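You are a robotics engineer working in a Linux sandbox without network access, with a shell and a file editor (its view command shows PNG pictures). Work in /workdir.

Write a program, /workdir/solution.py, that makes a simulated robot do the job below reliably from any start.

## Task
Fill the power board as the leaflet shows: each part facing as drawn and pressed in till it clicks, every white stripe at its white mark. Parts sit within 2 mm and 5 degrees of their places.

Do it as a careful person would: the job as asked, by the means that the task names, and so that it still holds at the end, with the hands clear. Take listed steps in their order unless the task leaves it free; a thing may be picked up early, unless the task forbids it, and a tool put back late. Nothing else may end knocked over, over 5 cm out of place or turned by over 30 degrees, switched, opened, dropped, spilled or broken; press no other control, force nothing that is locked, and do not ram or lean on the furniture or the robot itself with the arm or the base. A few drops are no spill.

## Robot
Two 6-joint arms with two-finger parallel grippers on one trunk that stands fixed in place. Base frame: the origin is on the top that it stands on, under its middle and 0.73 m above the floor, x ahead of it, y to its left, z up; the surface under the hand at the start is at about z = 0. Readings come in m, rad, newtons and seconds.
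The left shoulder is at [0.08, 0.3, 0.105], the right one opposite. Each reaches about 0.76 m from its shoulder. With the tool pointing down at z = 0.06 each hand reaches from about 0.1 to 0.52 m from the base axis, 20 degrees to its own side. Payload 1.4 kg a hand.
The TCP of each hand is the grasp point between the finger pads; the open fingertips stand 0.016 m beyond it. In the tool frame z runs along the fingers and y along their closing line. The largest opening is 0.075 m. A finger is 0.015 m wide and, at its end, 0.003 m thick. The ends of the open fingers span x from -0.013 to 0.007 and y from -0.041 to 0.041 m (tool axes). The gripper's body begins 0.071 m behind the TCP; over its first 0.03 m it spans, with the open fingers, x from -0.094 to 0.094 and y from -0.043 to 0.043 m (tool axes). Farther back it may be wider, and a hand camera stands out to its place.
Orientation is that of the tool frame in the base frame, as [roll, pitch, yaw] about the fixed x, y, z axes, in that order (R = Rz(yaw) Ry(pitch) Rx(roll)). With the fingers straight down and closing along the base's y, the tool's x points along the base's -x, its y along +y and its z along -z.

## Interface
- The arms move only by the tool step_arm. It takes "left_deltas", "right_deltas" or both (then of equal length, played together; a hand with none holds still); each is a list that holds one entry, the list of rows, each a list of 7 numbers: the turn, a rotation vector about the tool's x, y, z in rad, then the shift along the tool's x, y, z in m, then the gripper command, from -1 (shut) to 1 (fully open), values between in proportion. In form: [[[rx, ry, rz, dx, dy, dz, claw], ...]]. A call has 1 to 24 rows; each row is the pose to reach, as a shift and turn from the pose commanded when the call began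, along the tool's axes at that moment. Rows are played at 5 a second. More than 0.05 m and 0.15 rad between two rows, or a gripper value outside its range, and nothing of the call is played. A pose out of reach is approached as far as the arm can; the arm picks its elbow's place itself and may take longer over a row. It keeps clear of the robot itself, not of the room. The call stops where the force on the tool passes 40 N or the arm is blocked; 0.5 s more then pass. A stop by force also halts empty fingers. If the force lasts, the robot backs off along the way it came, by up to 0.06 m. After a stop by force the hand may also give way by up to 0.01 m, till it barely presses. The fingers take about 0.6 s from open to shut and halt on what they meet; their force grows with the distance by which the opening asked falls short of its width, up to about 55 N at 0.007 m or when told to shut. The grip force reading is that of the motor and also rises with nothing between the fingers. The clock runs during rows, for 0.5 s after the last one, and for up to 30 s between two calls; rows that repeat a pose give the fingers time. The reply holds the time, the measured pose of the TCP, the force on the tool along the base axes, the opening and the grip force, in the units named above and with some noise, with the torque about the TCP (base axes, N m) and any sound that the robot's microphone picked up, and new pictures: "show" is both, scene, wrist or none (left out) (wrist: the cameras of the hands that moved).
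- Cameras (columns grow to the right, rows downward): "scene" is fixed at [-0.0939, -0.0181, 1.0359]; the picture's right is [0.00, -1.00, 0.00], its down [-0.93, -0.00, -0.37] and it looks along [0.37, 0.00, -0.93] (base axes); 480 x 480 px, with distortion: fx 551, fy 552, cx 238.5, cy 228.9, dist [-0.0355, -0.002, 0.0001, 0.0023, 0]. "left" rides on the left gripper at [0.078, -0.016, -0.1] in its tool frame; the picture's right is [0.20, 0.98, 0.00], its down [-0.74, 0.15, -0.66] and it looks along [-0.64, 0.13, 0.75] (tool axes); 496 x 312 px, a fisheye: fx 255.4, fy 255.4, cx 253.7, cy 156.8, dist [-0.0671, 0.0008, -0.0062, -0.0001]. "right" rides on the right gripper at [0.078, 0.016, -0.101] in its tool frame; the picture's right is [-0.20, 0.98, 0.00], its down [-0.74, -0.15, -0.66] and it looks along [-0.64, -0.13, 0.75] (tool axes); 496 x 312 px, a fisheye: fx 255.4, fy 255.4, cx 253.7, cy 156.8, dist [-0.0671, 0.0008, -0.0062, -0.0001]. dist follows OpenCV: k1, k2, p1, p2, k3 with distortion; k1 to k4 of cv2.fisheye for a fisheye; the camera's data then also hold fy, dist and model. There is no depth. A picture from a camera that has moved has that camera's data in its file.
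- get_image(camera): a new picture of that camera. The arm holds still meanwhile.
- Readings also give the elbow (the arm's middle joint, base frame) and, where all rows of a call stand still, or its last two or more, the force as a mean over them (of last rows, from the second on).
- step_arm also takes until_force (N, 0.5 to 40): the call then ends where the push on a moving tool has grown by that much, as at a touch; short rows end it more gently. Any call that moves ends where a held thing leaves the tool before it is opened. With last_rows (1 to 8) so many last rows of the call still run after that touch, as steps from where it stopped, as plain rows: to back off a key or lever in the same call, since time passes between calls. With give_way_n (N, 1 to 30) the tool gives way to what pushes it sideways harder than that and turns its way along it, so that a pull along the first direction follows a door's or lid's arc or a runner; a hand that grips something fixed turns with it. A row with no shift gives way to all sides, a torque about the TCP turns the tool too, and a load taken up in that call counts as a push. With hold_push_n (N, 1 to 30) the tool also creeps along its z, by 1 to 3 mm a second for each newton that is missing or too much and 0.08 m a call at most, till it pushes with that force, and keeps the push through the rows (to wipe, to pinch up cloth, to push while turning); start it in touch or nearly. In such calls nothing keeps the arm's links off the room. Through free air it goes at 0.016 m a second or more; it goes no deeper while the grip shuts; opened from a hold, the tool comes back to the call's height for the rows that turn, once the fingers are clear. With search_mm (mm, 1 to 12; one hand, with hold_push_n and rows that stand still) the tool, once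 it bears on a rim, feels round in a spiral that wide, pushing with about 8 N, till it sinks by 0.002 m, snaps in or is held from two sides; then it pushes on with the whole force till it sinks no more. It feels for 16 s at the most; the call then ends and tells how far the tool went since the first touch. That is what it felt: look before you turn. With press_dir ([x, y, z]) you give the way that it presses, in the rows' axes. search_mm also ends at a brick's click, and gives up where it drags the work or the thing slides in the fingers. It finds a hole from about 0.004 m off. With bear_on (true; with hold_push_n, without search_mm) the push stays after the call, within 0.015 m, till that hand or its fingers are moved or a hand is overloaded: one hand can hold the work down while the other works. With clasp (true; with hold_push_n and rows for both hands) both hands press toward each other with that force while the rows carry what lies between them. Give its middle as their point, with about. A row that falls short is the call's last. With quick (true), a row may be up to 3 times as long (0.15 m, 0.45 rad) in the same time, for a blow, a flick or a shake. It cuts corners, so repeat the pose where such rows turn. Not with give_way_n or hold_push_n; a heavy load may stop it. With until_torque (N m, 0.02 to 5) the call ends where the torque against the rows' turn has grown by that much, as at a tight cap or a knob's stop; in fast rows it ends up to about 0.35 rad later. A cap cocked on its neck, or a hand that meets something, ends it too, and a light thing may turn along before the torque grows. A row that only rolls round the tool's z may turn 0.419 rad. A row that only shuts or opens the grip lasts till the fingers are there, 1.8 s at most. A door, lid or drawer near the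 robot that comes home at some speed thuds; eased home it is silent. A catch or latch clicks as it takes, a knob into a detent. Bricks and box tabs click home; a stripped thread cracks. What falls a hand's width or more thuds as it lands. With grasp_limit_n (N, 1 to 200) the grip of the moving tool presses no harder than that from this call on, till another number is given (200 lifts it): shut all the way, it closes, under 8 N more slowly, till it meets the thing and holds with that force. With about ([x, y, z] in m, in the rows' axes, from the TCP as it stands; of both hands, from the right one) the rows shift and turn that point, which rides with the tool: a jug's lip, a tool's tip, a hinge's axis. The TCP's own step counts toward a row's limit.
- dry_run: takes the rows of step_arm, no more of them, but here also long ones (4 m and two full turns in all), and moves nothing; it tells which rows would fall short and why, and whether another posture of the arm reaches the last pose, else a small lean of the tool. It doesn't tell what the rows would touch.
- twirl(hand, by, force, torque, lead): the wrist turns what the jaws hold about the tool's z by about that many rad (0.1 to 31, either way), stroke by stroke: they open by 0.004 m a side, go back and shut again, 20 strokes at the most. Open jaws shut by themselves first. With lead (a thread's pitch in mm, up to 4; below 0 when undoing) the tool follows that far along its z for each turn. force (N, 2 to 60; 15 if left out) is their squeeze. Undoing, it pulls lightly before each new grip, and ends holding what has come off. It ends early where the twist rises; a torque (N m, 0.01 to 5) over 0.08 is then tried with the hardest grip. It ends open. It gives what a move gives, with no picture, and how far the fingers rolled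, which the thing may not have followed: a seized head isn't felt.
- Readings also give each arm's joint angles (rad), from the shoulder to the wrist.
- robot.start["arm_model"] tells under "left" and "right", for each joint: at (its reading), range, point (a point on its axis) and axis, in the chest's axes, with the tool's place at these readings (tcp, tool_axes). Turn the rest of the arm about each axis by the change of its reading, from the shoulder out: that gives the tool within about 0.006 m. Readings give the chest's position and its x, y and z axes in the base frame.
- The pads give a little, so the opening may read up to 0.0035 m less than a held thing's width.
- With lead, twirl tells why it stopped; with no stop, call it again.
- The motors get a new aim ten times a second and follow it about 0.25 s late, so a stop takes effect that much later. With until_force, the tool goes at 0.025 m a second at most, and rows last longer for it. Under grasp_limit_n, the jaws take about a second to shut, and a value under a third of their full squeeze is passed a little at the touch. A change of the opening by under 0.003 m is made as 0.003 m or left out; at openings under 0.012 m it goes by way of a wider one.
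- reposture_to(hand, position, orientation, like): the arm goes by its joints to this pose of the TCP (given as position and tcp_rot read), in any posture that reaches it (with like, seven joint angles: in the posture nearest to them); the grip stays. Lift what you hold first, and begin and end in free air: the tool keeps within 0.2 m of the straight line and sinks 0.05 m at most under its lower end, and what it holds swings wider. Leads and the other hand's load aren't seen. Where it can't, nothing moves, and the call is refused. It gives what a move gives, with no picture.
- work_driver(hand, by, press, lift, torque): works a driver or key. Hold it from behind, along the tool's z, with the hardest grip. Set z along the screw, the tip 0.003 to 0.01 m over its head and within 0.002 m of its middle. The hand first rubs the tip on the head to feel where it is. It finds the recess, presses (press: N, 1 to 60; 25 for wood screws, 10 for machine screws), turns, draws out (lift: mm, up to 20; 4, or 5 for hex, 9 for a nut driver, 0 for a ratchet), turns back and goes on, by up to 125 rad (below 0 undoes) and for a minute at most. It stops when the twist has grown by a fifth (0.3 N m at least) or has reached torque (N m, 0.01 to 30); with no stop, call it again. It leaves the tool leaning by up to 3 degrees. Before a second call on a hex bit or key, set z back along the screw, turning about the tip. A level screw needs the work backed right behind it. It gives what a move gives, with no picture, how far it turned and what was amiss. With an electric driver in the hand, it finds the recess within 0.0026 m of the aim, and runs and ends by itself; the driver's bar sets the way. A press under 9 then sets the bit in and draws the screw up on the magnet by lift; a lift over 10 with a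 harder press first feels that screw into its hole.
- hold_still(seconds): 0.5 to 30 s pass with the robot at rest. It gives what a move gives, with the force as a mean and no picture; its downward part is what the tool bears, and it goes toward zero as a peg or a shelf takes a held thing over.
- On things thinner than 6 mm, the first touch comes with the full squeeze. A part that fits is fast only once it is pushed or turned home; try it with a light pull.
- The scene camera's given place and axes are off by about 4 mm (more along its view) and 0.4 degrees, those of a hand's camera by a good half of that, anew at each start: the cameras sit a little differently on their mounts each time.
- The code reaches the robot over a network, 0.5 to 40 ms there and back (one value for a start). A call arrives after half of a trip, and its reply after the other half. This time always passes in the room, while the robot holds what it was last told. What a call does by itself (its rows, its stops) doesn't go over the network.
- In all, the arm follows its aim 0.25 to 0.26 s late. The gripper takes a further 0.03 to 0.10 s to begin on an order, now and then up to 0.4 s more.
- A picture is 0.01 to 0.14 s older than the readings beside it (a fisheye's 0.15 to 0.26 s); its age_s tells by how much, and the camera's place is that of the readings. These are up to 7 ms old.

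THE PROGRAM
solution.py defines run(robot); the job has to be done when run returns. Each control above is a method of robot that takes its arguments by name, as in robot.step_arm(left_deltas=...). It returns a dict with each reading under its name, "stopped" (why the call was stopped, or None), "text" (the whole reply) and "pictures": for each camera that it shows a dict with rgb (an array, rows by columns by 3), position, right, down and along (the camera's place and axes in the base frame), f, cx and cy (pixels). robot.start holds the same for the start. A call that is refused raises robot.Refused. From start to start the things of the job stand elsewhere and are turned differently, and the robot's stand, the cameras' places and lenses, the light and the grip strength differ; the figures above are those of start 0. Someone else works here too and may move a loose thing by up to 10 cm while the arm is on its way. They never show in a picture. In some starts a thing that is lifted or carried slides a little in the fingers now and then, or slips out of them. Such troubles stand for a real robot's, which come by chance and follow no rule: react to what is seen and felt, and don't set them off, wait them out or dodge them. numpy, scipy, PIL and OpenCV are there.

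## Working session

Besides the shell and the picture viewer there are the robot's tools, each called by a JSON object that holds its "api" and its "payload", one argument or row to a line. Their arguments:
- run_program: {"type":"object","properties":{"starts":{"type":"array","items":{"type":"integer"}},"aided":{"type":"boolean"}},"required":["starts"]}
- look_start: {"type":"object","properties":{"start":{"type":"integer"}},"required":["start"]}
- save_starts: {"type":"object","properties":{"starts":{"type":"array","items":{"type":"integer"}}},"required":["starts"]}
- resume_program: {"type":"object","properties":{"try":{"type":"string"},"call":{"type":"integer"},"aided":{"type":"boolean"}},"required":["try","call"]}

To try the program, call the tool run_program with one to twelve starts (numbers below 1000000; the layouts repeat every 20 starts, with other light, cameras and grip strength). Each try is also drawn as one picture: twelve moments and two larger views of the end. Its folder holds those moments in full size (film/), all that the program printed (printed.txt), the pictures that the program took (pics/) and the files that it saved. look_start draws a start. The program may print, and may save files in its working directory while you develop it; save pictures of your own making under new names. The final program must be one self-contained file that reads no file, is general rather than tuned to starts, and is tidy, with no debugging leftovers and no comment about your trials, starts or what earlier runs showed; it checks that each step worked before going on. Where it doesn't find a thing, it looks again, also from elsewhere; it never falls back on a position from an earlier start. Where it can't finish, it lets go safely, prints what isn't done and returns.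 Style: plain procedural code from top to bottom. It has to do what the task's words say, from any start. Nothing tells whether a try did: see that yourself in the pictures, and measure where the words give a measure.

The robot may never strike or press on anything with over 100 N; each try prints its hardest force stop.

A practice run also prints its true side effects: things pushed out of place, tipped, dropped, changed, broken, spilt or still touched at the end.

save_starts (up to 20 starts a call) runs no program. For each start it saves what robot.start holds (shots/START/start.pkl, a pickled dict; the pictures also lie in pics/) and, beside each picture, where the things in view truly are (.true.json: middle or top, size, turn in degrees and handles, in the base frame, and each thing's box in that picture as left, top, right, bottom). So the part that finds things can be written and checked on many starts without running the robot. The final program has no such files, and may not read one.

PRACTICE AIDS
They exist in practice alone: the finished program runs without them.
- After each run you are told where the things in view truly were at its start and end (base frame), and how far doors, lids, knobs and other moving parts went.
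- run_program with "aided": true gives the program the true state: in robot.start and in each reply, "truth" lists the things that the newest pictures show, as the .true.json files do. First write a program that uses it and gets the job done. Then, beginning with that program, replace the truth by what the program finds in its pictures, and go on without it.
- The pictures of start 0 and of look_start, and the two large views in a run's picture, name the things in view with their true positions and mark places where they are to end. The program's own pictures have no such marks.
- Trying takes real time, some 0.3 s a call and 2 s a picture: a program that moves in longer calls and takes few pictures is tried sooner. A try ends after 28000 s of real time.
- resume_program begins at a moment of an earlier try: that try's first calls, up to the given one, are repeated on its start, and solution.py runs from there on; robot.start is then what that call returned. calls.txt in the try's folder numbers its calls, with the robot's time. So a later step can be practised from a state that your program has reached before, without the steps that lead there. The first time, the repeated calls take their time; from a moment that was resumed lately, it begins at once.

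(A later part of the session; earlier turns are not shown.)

```bash
cd /workdir; cat src/47_finding.py src/70_job.py
```

```text
# ---------------------------------------------------------------- finding the things

# What gives each thing away: its paints, their height over the ground (mm), and how much fine pattern counts. The most striking come first.
CUES = {"pink pad": (["pink"], 12, 0), "grey pad": (["slate"], 12, 0), "relay": (["blue"], 11, 0), "terminal block": (["orange"], 11, 0),
        "control card": (["red"], 10, 0), "choke": (["winding"], 11, 0.5), "capacitor": (["navy"], 22, 0),
        "transformer": (["yellow", "black"], 22, 0), "rectifier": (["metal"], 18, 1), "fuse": (["cream"], 7, 1)}

# While things are missing, the arms keep this high over the whole bench.
UNSEEN = block(np.eye(4), (0, -700, 0), (600, 700, 55))


def on_ground(spots):
    """The spots, set on the bench or on the pad or board that is there."""
    tops = [(board_pose(), (0.079, 0.121), BOARD_TOP)] + [(pose_of(t), t.model.high[:2], 0.012) for t in now.things if t.kind not in GRIPS]
    return np.c_[spots[:, :2], np.max([top * (abs(carry(inverse(P), spots)[:, :2]) < half).all(1) for P, half, top in tops], 0)]


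def sharpness(view, spots):
    """The pixels of the spots, and how well the picture shows each."""
    points = carry(inverse(view.camera), spots)
    pixels, seen = in_sight(view, points)
    return pixels, seen * np.minimum(0.25 / np.linalg.norm(points, axis=1), 1.3) ** 2


def hemmed_in(points):
    """From 0 to 1, how hard the points lie against a fixture, whose edges can look like a part."""
    return np.clip((0.007 - block_distances(np.insert(points + 0.003 * Z, 3, 0, -1), fixed_blocks()[1:])) / 0.004, 0, 1)


def hints(views, kind):
    """The spots at which the pictures agree most on a patch of this thing's paints, the likeliest first."""
    step, (paints, height, pattern), size = 0.004, CUES[kind], model_of(kind).size
    xs, ys = np.arange(-0.02, 0.66, step), now.errors[1] + np.arange(-0.48, 0.48, step)
    spots = on_ground(np.stack(grid(xs, ys, [0]), -1)) * [1, 1, kind in GRIPS]
    sums = np.zeros((2, len(spots)))
    for view in views:
        pixels, weight = sharpness(view, spots + height * MM * Z)
        sums += [weight * sample(np.max([paint_fit(view, paint) for paint in paints], 0) + pattern * view.busy, pixels), weight]
    radii = np.array([0.17, 0.45] if kind in GRIPS else [0.25, 0.9]) * size / step
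    near, far = ((total - 0.1) / (weight + 0.1) for total, weight in (ndimage.gaussian_filter(sums.reshape(2, len(xs), -1), (0, r, r)) for r in radii))
    worth = (near - 0.5 * far).ravel() - 9 * (block_distances(np.c_[spots + height * MM * Z, np.zeros(len(spots))], all_blocks()) < -0.001)
    tops = np.flatnonzero((worth == ndimage.maximum_filter(worth.reshape(len(xs), -1), int(0.5 * size / step) + 1).ravel()) & (worth > 0))
    tops = tops[hemmed_in(spots[tops] + height * MM * Z) < 1] if len(tops) else tops
    return spots[tops[np.argsort(-worth[tops])]]


def resting_turns(kind):
    """The ways in which a thing can lie."""
    if kind == "fuse" or kind not in GRIPS:
        return np.eye(3)[None]
    if kind == "capacitor":
        return np.concatenate([turns(0, np.pi / 2) @ turns(2, np.arange(8) * np.pi / 4), turns(0, np.array([0, np.pi]))])
    tips = {"transformer": (-139, 139, -92, 92), "choke": (-95, 95)}.get(kind, (-90, 90))
    return np.concatenate([turns(1, np.radians([*tips, 0, 180])), turns(0, np.radians([90, -90]))])


def resting_poses(kind, spots):
    """A thing's poses for every rest and heading, with its middle over each of the spots. Pins sink into a pad."""
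    model, rests = model_of(kind), resting_turns(kind)
    r, heading, s = grid(np.arange(len(rests)), np.arange(12 if len(rests) == 1 else 24) * np.pi / 12, np.arange(len(spots)))
    body = model.corners[model.corners[:, 2] >= (0 if abs(spots[0, 2] - 0.012) < 0.001 else -1)] - model.middle
    R = turns(2, heading) @ rests[r]
    return pose(R, spots[s] - R @ model.middle - (rests[:, 2] @ body.T).min(1)[r, None] * Z)


def leaning_poses(kind, spot, blocks, count=30000):
    """Tilted poses near the spot in which a thing would stay at rest on the blocks there."""
    model, step, origin = model_of(kind), 0.003, spot * [1, 1, 0] - [0.09, 0.09, 0]
    cells = np.stack(grid(np.arange(61), np.arange(61), np.arange(0, 20, 0.5)), -1) * step
    ground = ((block_distances(np.insert(origin + cells, 3, 0, -1), blocks) < 0.0007) * cells[:, 2]).reshape(61, 61, -1).max(-1)
    R, middles = Rotation.random(count, random_state=now.chance).as_matrix(), spot + now.chance.uniform(-0.4, 0.4, (count, 3)) * model.size
    skeleton = np.r_[model.edge[::len(model.edge) // 40], model.corners[np.unique((model.corners @ SIGHT_LINES.T).argmax(0))]]
    arms = (skeleton - model.middle) @ np.swapaxes(R, 1, 2)
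    under = ground[tuple(np.moveaxis(((arms + middles[:, None] - origin)[..., :2] / step + 0.5).astype(int), -1, 0))]
    middles[:, 2] = (under - arms[..., 2]).max(1)
    touching = arms[..., 2] + middles[:, 2:] - under < 0.003
    spans = [np.where(touching, arms @ way, -1).max(1) for way in turns(2, np.arange(8) * np.pi / 4)[:, 0]]
    steady = (np.min(spans, 0) > -0.002) & (np.where(touching, under, 0).max(1) > np.where(touching, under, 1).min(1) + 0.004)
    return pose(R, middles - R @ model.middle)[steady & (np.where(touching, under, 1).min(1) < 0.03) & (abs(R[:, 2, 1]) < (0.6 if kind == "fuse" else 1))][:4000]


def usual_rest(kind, P):
    """A little more likeness for poses in which a thing lies on its broad side."""
    return 0.07 * (abs(P[..., 2, 2]) < 0.5 if kind == "capacitor" else abs(P[..., 2, 0]) > 0.55)


def sunken(model, P):
    """By how much more than 3 mm a thing at each of the poses would reach into the bench, or 6 mm into a fixture."""
    body = np.insert(carry(P, model.corners[model.corners[:, 2] >= 0]), 3, 0, -1)
    return np.maximum(-0.003 - body[..., 2], np.clip(-0.006 - block_distances(body, fixed_blocks()[1:]), 0, 0.008)).max(-1)


def most_promising(views, kind, poses, count):
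    """Those of the poses that the pictures show best, each turned unlike the others."""
    scores = np.concatenate([joint_likeness(views, model_of(kind), some, 4) for some in np.array_split(poses, len(poses) // 1000 + 1)]) + usual_rest(kind, poses)
    for _ in range(count):
        P = poses[scores.argmax()]
        scores[np.einsum("nij,ij->n", poses[:, :3, :3], P[:3, :3]) > 2.7] -= 0.3
        yield P


def refined(views, kind, starts, angles, shifts, rounds, toll=0, per_tilt=0):
    """The likeness, less the tolls, and the pose that each of the starts leads to; the best first."""
    model, found = model_of(kind), []
    for start in starts:
        P = best_near(views, model, start, spread_about(model, start, angles, shifts), rounds, 20 * rounds)
        tolls = toll + per_tilt * np.linalg.norm(P[2, :3] - start[2, :3]) + 40 * sunken(model, P) + 0.3 * hemmed_in(carry(P, model.middle[None]))[0]
        found.append((joint_likeness(views, model, P[None])[0] + usual_rest(kind, P) - tolls, P))
    return sorted(found, key=lambda pair: -pair[0])


def locate(views, kind, spot, thing=None):
    """The likeness and the pose of a thing that lies near the spot. A known thing is sought more thoroughly, also leaning on its neighbours."""
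    step = max(0.12 * model_of(kind).size, 0.005) if kind in GRIPS else 0.015
    steps = np.arange(-3, 4) * 0.75 * step if thing else np.arange(-2, 3) * step if kind not in GRIPS or kind == "control card" else np.arange(-1, 2) * step
    starts = list(most_promising(views, kind, resting_poses(kind, spot + np.stack(grid(steps, steps, [0]), -1)), 16 if thing else 5))
    found = refined(views, kind, starts + ([pose_of(thing)] if thing else []), (0.003, 0.003, 0.12), (0.6 * step, 0.6 * step, 0.001), 4)
    found += refined(views, kind, [P for _, P in found[:3 * (kind in GRIPS)]], (0.15, 0.15, 0.08), 0.003, 5, 0.02, 0.35)
    if kind == "rectifier":
        found += refined(views, kind, [found[0][1] @ shift(fins * 0.00605 * Y) for fins in (-1, 0, 1)], (0.003, 0.003, 0.03), 0.001, 3)
    if thing and len(leaning := leaning_poses(kind, spot, all_blocks(but=thing))):
        rough = refined(views, kind, most_promising(views, kind, leaning, 12), 0.25, 0.005, 6)
        found += refined(views, kind, [P for _, P in rough[:3]], 0.12, 0.003, 5, 0.12)
    return max(found, key=lambda pair: pair[0])


def best_views(views, kind, spot):
    """The few pictures that show the most of a thing at the spot."""
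    around = spot + CUES[kind][1] * MM * Z + np.stack(grid((-1, 0, 1), (-1, 0, 1), [0]), -1) * 0.25 * model_of(kind).size
    worth = np.array([sharpness(view, around)[1].mean() for view in views])
    return [views[k] for k in np.argsort(-worth)[:4] if worth[k] >= 0.25 * worth.max()]


def missing(kind):
    return max(sum(name == kind for name, _ in PLACES), 1) - sum(thing.kind == kind for thing in now.things)


def settle_on(thing, views, P):
    """Gives a loose thing the pose P, or that flip of it which its markings speak for. Parts mostly lie front down."""
    poses = P @ flips_of(thing.kind)
    thing.odds = 2.0 * (poses[:, 2, 0] > 0.3) * (thing.kind != "capacitor") - 2000 * sunken(thing.model, poses)
    thing.pose = inverse(board_pose()) @ best_flip(views, thing, P)[1]


def refute(thing):
    """Notes that what was taken for a thing has not proved to be one."""
    now.phantoms.append((thing.kind, middle_of(thing)))
    lose(thing)


def times_refuted(kind, spot):
    return sum(name == kind and np.linalg.norm((where - spot)[:2]) < 0.025 for name, where in now.phantoms)


def find_things(views):
    """Adds to the known things those that are missing and show in the pictures."""
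    for view in views:
        view.depth = depth_image(view, view.balls, fixed_blocks()[1:] + blocks_in(view))
    for kind in filter(missing, CUES):
        found = []
        for rank, spot in enumerate(hints(views, kind)[:missing(kind) + (6 if kind == "fuse" else 3)]):
            seen = best_views(views, kind, spot)
            score, P = locate(seen, kind, spot)
            found.append((score - 0.03 * max(rank + 1 - missing(kind), 0), P, seen, times_refuted(kind, spot)))
        for score, P, seen, _ in sorted(found, key=lambda candidate: 0.2 * candidate[3] - candidate[0]):
            thing, taken = new_thing(kind, P), [b for other in now.things if other.kind in GRIPS for b in thing_blocks(other, pose_of(other))]
            if missing(kind) and score > 0.35 and block_distances(np.r_[middle_of(thing), 0.003][None], taken)[0] > 0:
                settle_on(thing, seen, P)
                now.things.append(thing)
                for view in views:
                    view.depth = np.minimum(view.depth, depth_image(view, view.balls[:0], thing_blocks(thing, pose_of(thing))))
        for view in views:
            view.fits.clear()


def search(most, around=(), beyond=0.07):
    """Takes that many pictures of the bench, chiefly round the given points, and finds the missing things in them."""
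    now.unseen, spots = [UNSEEN], bench_spots(beyond)
    needs = sum(np.exp(-((spots - point) ** 2).sum(1) / 0.1 ** 2) for point in around) if len(around) else np.ones(len(spots))
    for hand in HANDS:
        park(hand)
    views = [look("scene"), *sweep(spots, needs, most)]
    now.unseen = []
    find_things(views)


def examine(thing):
    """Looks at a loose thing from two sides and fits it anew, or notes that it is not there."""
    spot, earlier, views, score = middle_of(thing), [], [], 0
    for hand in [HANDS[int(spot[1] < 0)]] * 4 + [HANDS[int(spot[1] >= 0)]] * 2:
        G = vantage(hand, spot[None], np.ones(1), earlier, 0.14)[0] if len(views) < 2 else None
        if G is not None and reach(hand, G):
            earlier.append(true_joints(hand))
            view = look(hand)
            view.depth = depth_image(view, view.balls, fixed_blocks()[1:] + blocks_in(view, thing))
            views += [view] * int(likeness(view, thing.model, pose_of(thing)[None])[1][0] > 0.6)
    if views:
        score, P = locate(views, thing.kind, on_ground(spot[None])[0], thing)
    if score > max(0.45 - 0.05 * times_refuted(thing.kind, spot), 0.3):
        thing.clearness = score
        settle_on(thing, views, P)
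    else:
        refute(thing)


# ---------------------------------------------------------------- the job

def loose_parts():
    return [thing for thing in now.things if thing.kind in GRIPS and thing.place is None and thing.hand is None]


def in_the_way(place):
    """The loose parts that lie on the board at the place or close beside it."""
    room, found = thing_blocks(model_of(PLACES[place][0]), shift(np.array(PLACES[place][1]) * MM)), []
    for thing in loose_parts():
        points = np.insert(carry(thing.pose, thing.model.edge), 3, 0, -1)
        if ((abs(points[:, :2]) < (0.072, 0.108)).all(1) & (block_distances(points, room) < 0.022)).any():
            found.append(thing)
    return found


def due_parts(place):
    """The parts to take up next: those that lie in the way, else those that belong at the place."""
    return in_the_way(place) or [thing for thing in loose_parts() if thing.kind == PLACES[place][0]]


def take_stock(place):
    """Finds what has been lost, and makes sure how the parts for this place lie."""
    for attempt in range(4):
        lost, now.lost = now.lost, []
        if lost and attempt % 2 == 0:
            search(4, lost)
        if (lost and attempt % 2) or not due_parts(place):
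            search(12)
        for thing in due_parts(place):
            if thing.clearness is None:
                examine(thing)
        if due_parts(place) and not now.lost:
            break


def best_pick(things, place):
    """The hand, the part and the grasp that lead most easily to the place, else any that takes a part up; None where there is none."""
    options = [(hand, thing, with_pinning(hand, thing, pickings(hand, thing, pose_of(thing)))) for thing in things for hand in HANDS]
    ways = [(way.cost, hand, thing, way.grasp) for hand, thing, grasps in options if (way := way_on(hand, thing, place, grasps))]
    ways += [(grasps.cost[0] + (8 if thing.fumbles >= 2 else 1000), hand, thing, pick_from(grasps, 0)) for hand, thing, grasps in options if len(grasps.T)]
    return min(ways, key=lambda way: way[0])[1:] if ways else None


def take_up(place):
    """Takes up a part for the place. Where none can be gripped, it shoves one into the open."""
    take_stock(place)
    things = [thing for thing in due_parts(place) if thing.clearness]
    choice = best_pick([thing for thing in things if thing.fumbles < 3], place)
    if choice:
        hand, thing, grasp = choice
        worked = pick(hand, thing, grasp)
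        thing.setbacks, thing.fumbles = 0, {True: 0, None: thing.fumbles + 0.6, False: thing.fumbles + 1}[worked]
        if worked is False:
            thing.clearness = None
            thing.failures.append((hand, grasp.T))
    elif things:
        thing = things[now.chance.integers(len(things))]
        if not pad_under(thing) and (plan := best_shove(thing)):
            shove(plan.hand, thing, plan)
        thing.clearness, thing.fumbles, thing.shoves = None, 0, thing.shoves + 1
        if thing.shoves > 3:
            refute(thing)


def bring_on(hand, place):
    """Presses the held part in or hands it over. Where neither will do, it lays the part down."""
    thing = now.held[hand]
    held = Record(T=inverse(thing.pose)[None], width=np.array([width_of(hand)]), hold=np.array([0.005]), cost=np.zeros(1))
    way = way_on(hand, thing, place, held, slack=1) if thing.setbacks < 5 and not in_the_way(place) else None
    if way is None:
        return put_down(hand, place)
    if way.take is None:
        grasp, worked = way.grasp, insert(hand, thing, place, way.grasp)
    else:
        hand, grasp, worked = OTHER[hand], way.take, hand_over(hand, thing, way)
    thing.setbacks += {True: 0.7, None: 1, False: 2}[worked]
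    if worked is False:
        thing.failures.append((hand, grasp.T))


def next_step(place):
    holders = [hand for hand in HANDS if now.held[hand]]
    if holders:
        bring_on(holders[0], place)
    else:
        take_up(place)


def carefully(step, *arguments):
    """Takes a step and gives its result. Where it is broken off, the hands draw back and the result is False."""
    try:
        return step(*arguments)
    except (InterruptedError, ValueError, IndexError, cv2.error, now.robot.Refused) as trouble:
        print("A step was broken off:", trouble)
    for hand in HANDS:
        with suppress(InterruptedError):
            if not now.held[hand]:
                grip(hand, max(width_of(hand), 0.02))
            back_away(hand, Z)
    return False


def fill(place):
    """Works at one place till its part has clicked in. Tells whether it has."""
    for _ in range(40):
        carefully(next_step, place)
        if any(thing.place == place for thing in now.things):
            return True
    return False


def get_ready():
    """Finds the board, learns how the arms err and finds the things on the bench. Tells whether the work can begin."""
    now.unseen = [UNSEEN]
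    for hand in HANDS:
        park(hand)
    if not any(find_board() for _ in range(3)):
        return False
    for hand in HANDS:
        if not (learn_arm(hand) or learn_arm(hand)):
            return False
        park(hand)
    search(12, beyond=0)
    if any(map(missing, CUES)):
        search(10)
    return True


def clear_away():
    """Lays down what the hands still hold and draws both arms back."""
    for hand in HANDS:
        if now.held[hand]:
            put_down(hand)
    for hand in HANDS:
        if not park(hand):
            back_away(hand, Z)
            park(hand)


def run(robot):
    begin(robot)
    places = list(range(len(PLACES)))
    if any(carefully(get_ready) for _ in range(3)):
        while places and fill(places[0]):
            places.pop(0)
    if carefully(clear_away) is False:
        carefully(clear_away)
    if places:
        print("Not fitted:", ", ".join(PLACES[place][0] for place in places))
    else:
        print("Every part has clicked into its place.")
```

```bash
cd /workdir; cat src/30_motion.py src/40_things.py
```

```text
# ---------------------------------------------------------------- motion

# How far an aim must lead a moving joint (mrad): friction, friction per N m of load, offset, offset per N m; and the doubt of each.
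LEADS = np.array([[5, 0, 0, 0], [5.5, 2.2, 0, 0], [5, 2.1, 0, -0.8], [11, 4, 0, 0], [12, 8, 0, 0], [12, 0, 0, 0]]) * MM
LEAD_DOUBTS = np.array([[2, 0, 1, 0], [3, 0.6, 2, 0.6], [3, 0.6, 2, 0.8], [3, 6, 2, 6], [4, 8, 2, 8], [4, 0, 2, 0]]) * MM
STIFFNESS = np.array([80, 80, 80, 10, 10, 10])
WIDEST = 0.075


def note(reply):
    now.reading, now.clicks = reply, now.clicks + ("snap" in reply["text"])
    return reply


def check_loads():
    """Raises InterruptedError where a held thing has left the fingers."""
    for hand, thing in now.held.items():
        if thing and width_of(hand) < 0.5 * now.gripped[hand]:
            now.held[hand] = None
            lose(thing)
            raise InterruptedError(f"the {thing.kind} has slipped out of the fingers")


def play(aims, opening=None, **options):
    """Commands the hands through rows of joint angles; aims and opening are keyed by hand. Returns why it stopped."""
    now.opening.update(opening or {})
    count, first = max(len(rows) for rows in aims.values()), 0
    aims = {hand: np.array([rows[min(i, len(rows) - 1)] for i in range(count)]) for hand, rows in aims.items()}
    while first < count:
        deltas, last = {}, min(first + 24, count)
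        for hand, rows in aims.items():
            origin, claw = tool_pose(hand, now.aim[hand]), float(np.clip(2 * now.opening[hand] / WIDEST - 1, -1, 1))
            deltas[hand] = [gap(origin, G).tolist() + [claw] for G in tool_pose(hand, rows[first:last])]
            last = min([last] + [first + i for i, row in enumerate(deltas[hand]) if np.linalg.norm(row[:3]) > 2.5])
        try:
            reply = note(now.robot.step_arm(**{hand + "_deltas": [rows[:last - first]] for hand, rows in deltas.items()}, **options))
        except now.robot.Refused as refusal:
            return str(refusal)
        trouble = reply["stopped"] or ("out of reach" if "out of reach" in reply["text"] else None)
        for hand in HANDS:
            if reply["stopped"] or (trouble and hand in aims):
                now.aim[hand], now.sure[hand] = read_joints(hand), False
            elif hand in aims:
                now.aim[hand] = aims[hand][last - 1]
        check_loads()
        if trouble:
            return trouble
        first = last
    return None


def spaced(hand, path, shift_step, turn_step):
    """Rows along a path of joint angles, no farther apart than the steps."""
    fine = np.concatenate([np.linspace(a, b, 12, endpoint=False) for a, b in zip(path, path[1:])] + [path[-1:]])
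    G = tool_pose(hand, fine)
    D = inverse(G[:-1]) @ G[1:]
    turned = np.arccos(np.clip((np.trace(D[:, :3, :3], axis1=1, axis2=2) - 1) / 2, -1, 1))
    steps = np.maximum.reduce([np.linalg.norm(D[:, :3, 3], axis=1) / shift_step, turned / turn_step,
                               abs(np.diff(fine, axis=0)).max(1) / (1.2 * turn_step)])
    along = np.r_[0, np.cumsum(steps + 1e-9)]
    pace = np.r_[0.5, np.ones(max(int(along[-1] - 0.3), 0)), 0.6, 0.2]
    wanted = np.cumsum(pace) / pace.sum() * along[-1]
    return np.stack([np.interp(wanted, along, fine[:, j]) for j in range(6)], -1)


def lead_terms(hand, q, way):
    torques = np.r_[0, weight_torques(hand, q), 0]
    return np.stack([way, way * abs(torques), np.ones(6), torques], -1)


def leads(hand, q, way):
    """How far the aims must lie beyond the joints to move them this way, as learnt from the latest moves."""
    terms = lead_terms(hand, q, way)
    expected = (terms * LEADS).sum(1)
    for j in range(6):
        moves = [move for move in now.moves[hand][-80:] if move.telling[j]]
        if moves:
            F, places = np.array([terms[j]] + [move.terms[j] for move in moves]), np.array([q] + [move.q for move in moves])
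            near = np.exp(-((places[:, None] - places) ** 2).sum(-1) / 0.4 ** 2)
            K = F * LEAD_DOUBTS[j] ** 2 @ F.T + 0.0025 ** 2 * (near * (1 + np.outer(F[:, 0], F[:, 0])) + 1.5 * np.eye(len(F)))
            expected[j] += K[0, 1:] @ np.linalg.solve(K[1:, 1:], [move.strain[j] for move in moves] - F[1:] @ LEADS[j])
    return expected


def follow(hand, path, shift_step, turn_step, rest, free=True, **options):
    """Makes the true joint angles follow the path, leading each joint by its friction. Returns why it stopped."""
    start, read = true_joints(hand), read_joints(hand)
    rows = spaced(hand, np.array([start, *path]), shift_step, turn_step)
    steps = np.diff(np.r_[[start], rows], axis=0)
    errors = np.linspace(joint_errors(hand, read), joint_errors(hand, rows[-1]), len(rows) + 1)[1:]
    lead = np.where(steps > 0, *[leads(hand, rows[-1], way * np.ones(6)) + way * BACKLASH for way in (1, -1)])
    aims = np.where(abs(rows - start).max(0) > 0.001, rows - errors + lead, now.aim[hand])
    aims = list(np.clip(aims, LIMITS[:, 0] + 0.003, LIMITS[:, 1] - 0.003))
    now.strained[hand] = not free
    trouble = play({hand: aims + aims[-1:] * rest}, **options)
    if free and now.sure[hand] and not trouble:
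        q, way = read_joints(hand), np.sign(steps[-1])
        telling = ((q - read) * way > 0.006) & (steps[-3:].sum(0) * way > 0.006)
        now.moves[hand].append(Record(q=q, terms=lead_terms(hand, q, way), strain=now.aim[hand] - q, telling=telling))
    return trouble


def travel(hand, goal, rest=3):
    """Moves the arm briskly through free air to these true joint angles. Tells whether it got there."""
    for attempt in range(3):
        if not now.sure[hand]:
            set_aim(hand)
        path = find_way(hand, goal, all_blocks())
        if path is not None and not follow(hand, path, 0.07 / (1 + attempt), 0.28 / (1 + attempt), rest, quick=True):
            return True
    return False


def line(A, B, count=5):
    """Poses along the straight way from A to B."""
    v = gap(A, B)
    return np.array([A @ nudge(v * k / count) for k in range(1, count + 1)])


def glide(hand, G, step=0.012, rest=3, **options):
    """Moves the tool straight to the true pose G."""
    path = joints_for(hand, line(true_tool(hand), G))
    path = path[np.isfinite(path).all(1)]
    return follow(hand, path, step, 0.07, rest, **options) if len(path) else "out of reach"


def miss_of(hand, G, weights=(0.02, 0.02, 0.03, 1, 1, 1)):
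    """How far the tool is from the pose G; a turn counts by what it does a little way off."""
    return np.linalg.norm(gap(true_tool(hand), G) * weights)


def settle(hand, G, tolerance=0.001, weights=(0.02, 0.02, 0.03, 1, 1, 1), tries=5):
    """Works off what friction has left between the tool and the pose G. Joints move in small jerks, so it stirs as few as will do."""
    for _ in range(tries):
        q, here = true_joints(hand), true_tool(hand)
        miss, J = gap(here, G) * weights, jacobian(hand, q, here) * np.array(weights)[:, None]
        choices = []
        for moving in np.stack(grid(*[(0, 1)] * 6), -1):
            step = np.linalg.solve((J * moving).T @ (J * moving) + 0.02 ** 2 * np.eye(6), (J * moving).T @ miss)
            if (abs(step) >= 0.003 * moving).all() and within_limits(q + step, 0.015):
                choices.append((((miss - J @ step) ** 2).sum() + ((J * moving * 0.0025) ** 2).sum() + ((0.03 * step) ** 2).sum(), step))
        step = min(choices, key=lambda choice: choice[0])[1] if choices else np.zeros(6)
        if np.linalg.norm(miss) < tolerance or not step.any() or follow(hand, [q + step], 0.02, 0.1, 0):
            break
    return miss_of(hand, G, weights) < 2 * tolerance


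def push(hand, point, force, twist=0):
    """Bears down on what the tool touches at the point with this force, by straining each joint as much as that takes. The twist turns it about the upright."""
    q, J = read_joints(hand), jacobian(hand, true_joints(hand), shift(point))
    strain = -force * J[5] / STIFFNESS
    way = np.clip(strain / 0.01, -1, 1) * [1, 1, 1, 0, 0, 0]
    aim = np.clip(q + strain + leads(hand, q, way) + np.linalg.lstsq(J, twist * np.eye(6)[2], 0.005)[0], LIMITS[:, 0] + 0.003, LIMITS[:, 1] - 0.003)
    count = max(3, int(abs(aim - now.aim[hand]).sum() / 0.1) + 1)
    now.strained[hand] = True
    return play({hand: [*np.linspace(now.aim[hand], aim, count + 1)[1:], aim]})


def grip(hand, opening):
    """Opens or shuts the fingers and gives the width that they come to."""
    play({hand: [now.aim[hand]] * 3}, {hand: opening})
    return width_of(hand)


def set_aim(hand):
    """Gives the arm an absolute aim where it stands, so that what it is commanded is known again."""
    q = np.clip(read_joints(hand), LIMITS[:, 0] + 0.02, LIMITS[:, 1] - 0.02)
    G = inverse(now.base[hand]) @ tool_pose(hand, q)
    try:
        note(now.robot.reposture_to(hand=hand, position=G[:3, 3].tolist(), orientation=Rotation.from_matrix(G[:3, :3]).as_euler("xyz").tolist()))
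        now.aim[hand], now.sure[hand] = q, True
    except now.robot.Refused:
        pass


def robot_balls(view):
    """The balls of both arms, those of the picture's own hand placed by its camera."""
    sets = [arm_balls(hand, true_joints(hand)) for hand in HANDS if hand != view.hand]
    return np.concatenate(sets + [move_balls(tool_in(view, hand), hand_balls(hand, width_of(hand))) for hand in HANDS])


def tool_in(view, hand):
    return view.camera @ inverse(camera_mount(hand)) if hand == view.hand else true_tool(hand)


def pose_in(view, thing):
    return tool_in(view, thing.hand) @ thing.pose if thing.hand else pose_of(thing)


def blocks_in(view, but=None):
    return [b for thing in now.things if thing is not but for b in thing_blocks(thing, pose_in(view, thing))]


def make_view(name, picture):
    view = Record(hand=name, lens=now.lens[name], marks=0, rgb=picture["rgb"].astype(np.float32))
    view.grey = view.rgb[..., :2].mean(-1)
    if name == "scene":
        view.camera = given_place(picture) if now.scene is None else board_pose() @ now.scene
    else:
        view.q, view.camera = taut_joints(name), true_tool(name) @ camera_mount(name)
    view.free = np.float32(depth_image(view, robot_balls(view), blocks_in(view)) > 5)
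    if name != "scene":
        place_view(view)
    view.balls = robot_balls(view)
    prepare(view)
    return view


def look(name):
    """A new picture. Pictures are older than the readings, so an arm that still trails far behind its aim first gets time to come to rest."""
    if name in HANDS and not now.strained[name] and abs(now.aim[name] - read_joints(name)).max() > 0.035:
        play({name: [now.aim[name]] * 3})
    return make_view(name, now.robot.get_image(camera=name)["pictures"][name])


def begin(robot):
    now.robot, now.reading, now.sights, now.scene, now.clicks = robot, robot.start, [], None, 0
    now.opening, now.sure, now.held = dict.fromkeys(HANDS, WIDEST), dict.fromkeys(HANDS, False), dict.fromkeys(HANDS)
    now.moves, now.strained, now.gripped, now.clear = {hand: [] for hand in HANDS}, dict.fromkeys(HANDS, False), {}, {}
    now.chance, now.things, now.lost, now.phantoms, now.unseen = np.random.default_rng(0), [], [], [], []
    now.first_errors, now.first_spread = usual_errors()
    now.spread = now.first_spread
    set_errors(now.first_errors)
    pictures = robot.start["pictures"]
    now.lens = {name: {key: picture[key] for key in ("f", "fy", "cx", "cy", "dist", "model")} for name, picture in pictures.items()}
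    now.aim = {hand: read_joints(hand) for hand in HANDS}
    now.mount = {hand: inverse(read_tool(hand)) @ given_place(pictures[hand]) for hand in HANDS}
    for hand in HANDS:
        own = Record(lens=now.lens[hand], rgb=pictures[hand]["rgb"], camera=now.mount[hand])
        now.clear[hand] = cv2.erode(np.float32(depth_image(own, hand_balls(hand, WIDEST), []) > 5), np.ones((25, 25)), borderValue=0)


# ---------------------------------------------------------------- what is known of the things on the bench

# The parts in the leaflet's order, with the place (mm, board frame) of the middle of each one's underside.
PLACES = [("fuse", (-34, -12, 3.5)), ("fuse", (-61, -12, 3.5)), ("relay", (-53, 87, 0)), ("relay", (-53, 44, 0)),
          ("terminal block", (-55, -78, 0)), ("choke", (-2, 8, 0)), ("transformer", (-4, 75, 0)), ("control card", (-8, -66, 3.5)),
          ("rectifier", (49, -72, 0)), ("capacitor", (49, 83, 0)), ("capacitor", (49, 38, 0)), ("capacitor", (49, -7, 0))]
SOCKETS = [((x - dx, -12 - dy, 0), (x + dx, -12 + dy, top)) for x in (-34, -61) for dx, dy, top in ((7, 18, 13), (3, 22, 10.5))] \
    + [((-13, -97.5, 0), (-3, -34.5, 11))]


def place_pose(place):
    return board_pose() @ shift(np.array(PLACES[place][1]) * MM)


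def new_thing(kind, P):
    return Record(kind=kind, model=model_of(kind), pose=inverse(board_pose()) @ P, hand=None, place=None, failures=[], setbacks=0, fumbles=0,
                  shoves=0, clearness=None, odds=np.zeros(len(flips_of(kind))))


def pose_of(thing):
    """A thing's pose in the base frame. thing.pose is given in the frame of the hand that holds it, else of the board."""
    return (true_tool(thing.hand) if thing.hand else board_pose()) @ thing.pose


def middle_of(thing):
    return carry(pose_of(thing), thing.model.middle)


def load_balls(hand):
    thing = now.held[hand]
    if thing is None:
        return []
    half = (thing.model.high - thing.model.low) / 2
    radius = min(half.min() + 0.002, 0.012)
    spots = np.stack(grid(*[np.linspace(-1, 1, int(h / radius + 0.8)) * max(h - 0.7 * radius, 0) for h in half]), -1)
    return move_balls(thing.pose, np.c_[thing.model.middle + spots, np.full(len(spots), radius)])


def thing_blocks(thing, P):
    """Boxes round a thing at the pose P."""
    return [block(P, low, high) for low, high in outer_boxes(thing.kind)]


@cache
def outer_boxes(kind):
    """The corners of a box round each main piece of a thing or, where it has many, round those of each paint."""
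    main = [(paint, points) for paint, points in SHAPES[kind] if np.ptp(points, axis=0).min() > 1.5 or np.ptp(points, axis=0).max() > 30]
    if len(main) > 3:
        main = [(paint, np.concatenate([points for its, points in main if its == paint])) for paint in dict(main)]
    return [(points.min(0), points.max(0)) for _, points in main]


def all_blocks(but=None):
    blocks = fixed_blocks() + [block(board_pose(), *corners) for corners in SOCKETS] + now.unseen
    return blocks + [b for thing in now.things if thing is not but and not thing.hand for b in thing_blocks(thing, pose_of(thing))]


def spread_about(model, P, angles, shifts):
    """The covariance along a part's axes of doubts that are given along the base's axes, about the part's middle."""
    A = carry_nudge(shift(-carry(P, model.middle)) @ P)
    return A @ np.diag(np.r_[np.broadcast_to(angles, 3), np.broadcast_to(shifts, 3)] ** 2) @ A.T


def joint_likeness(views, model, poses, stride=1):
    """The mean likeness over the pictures that have the part in sight."""
    scores, shares = np.array([likeness(view, model, poses, stride) for view in views]).swapaxes(0, 1)
    return scores.sum(0) / np.maximum(shares.mean(1).sum(), 0.8)
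```

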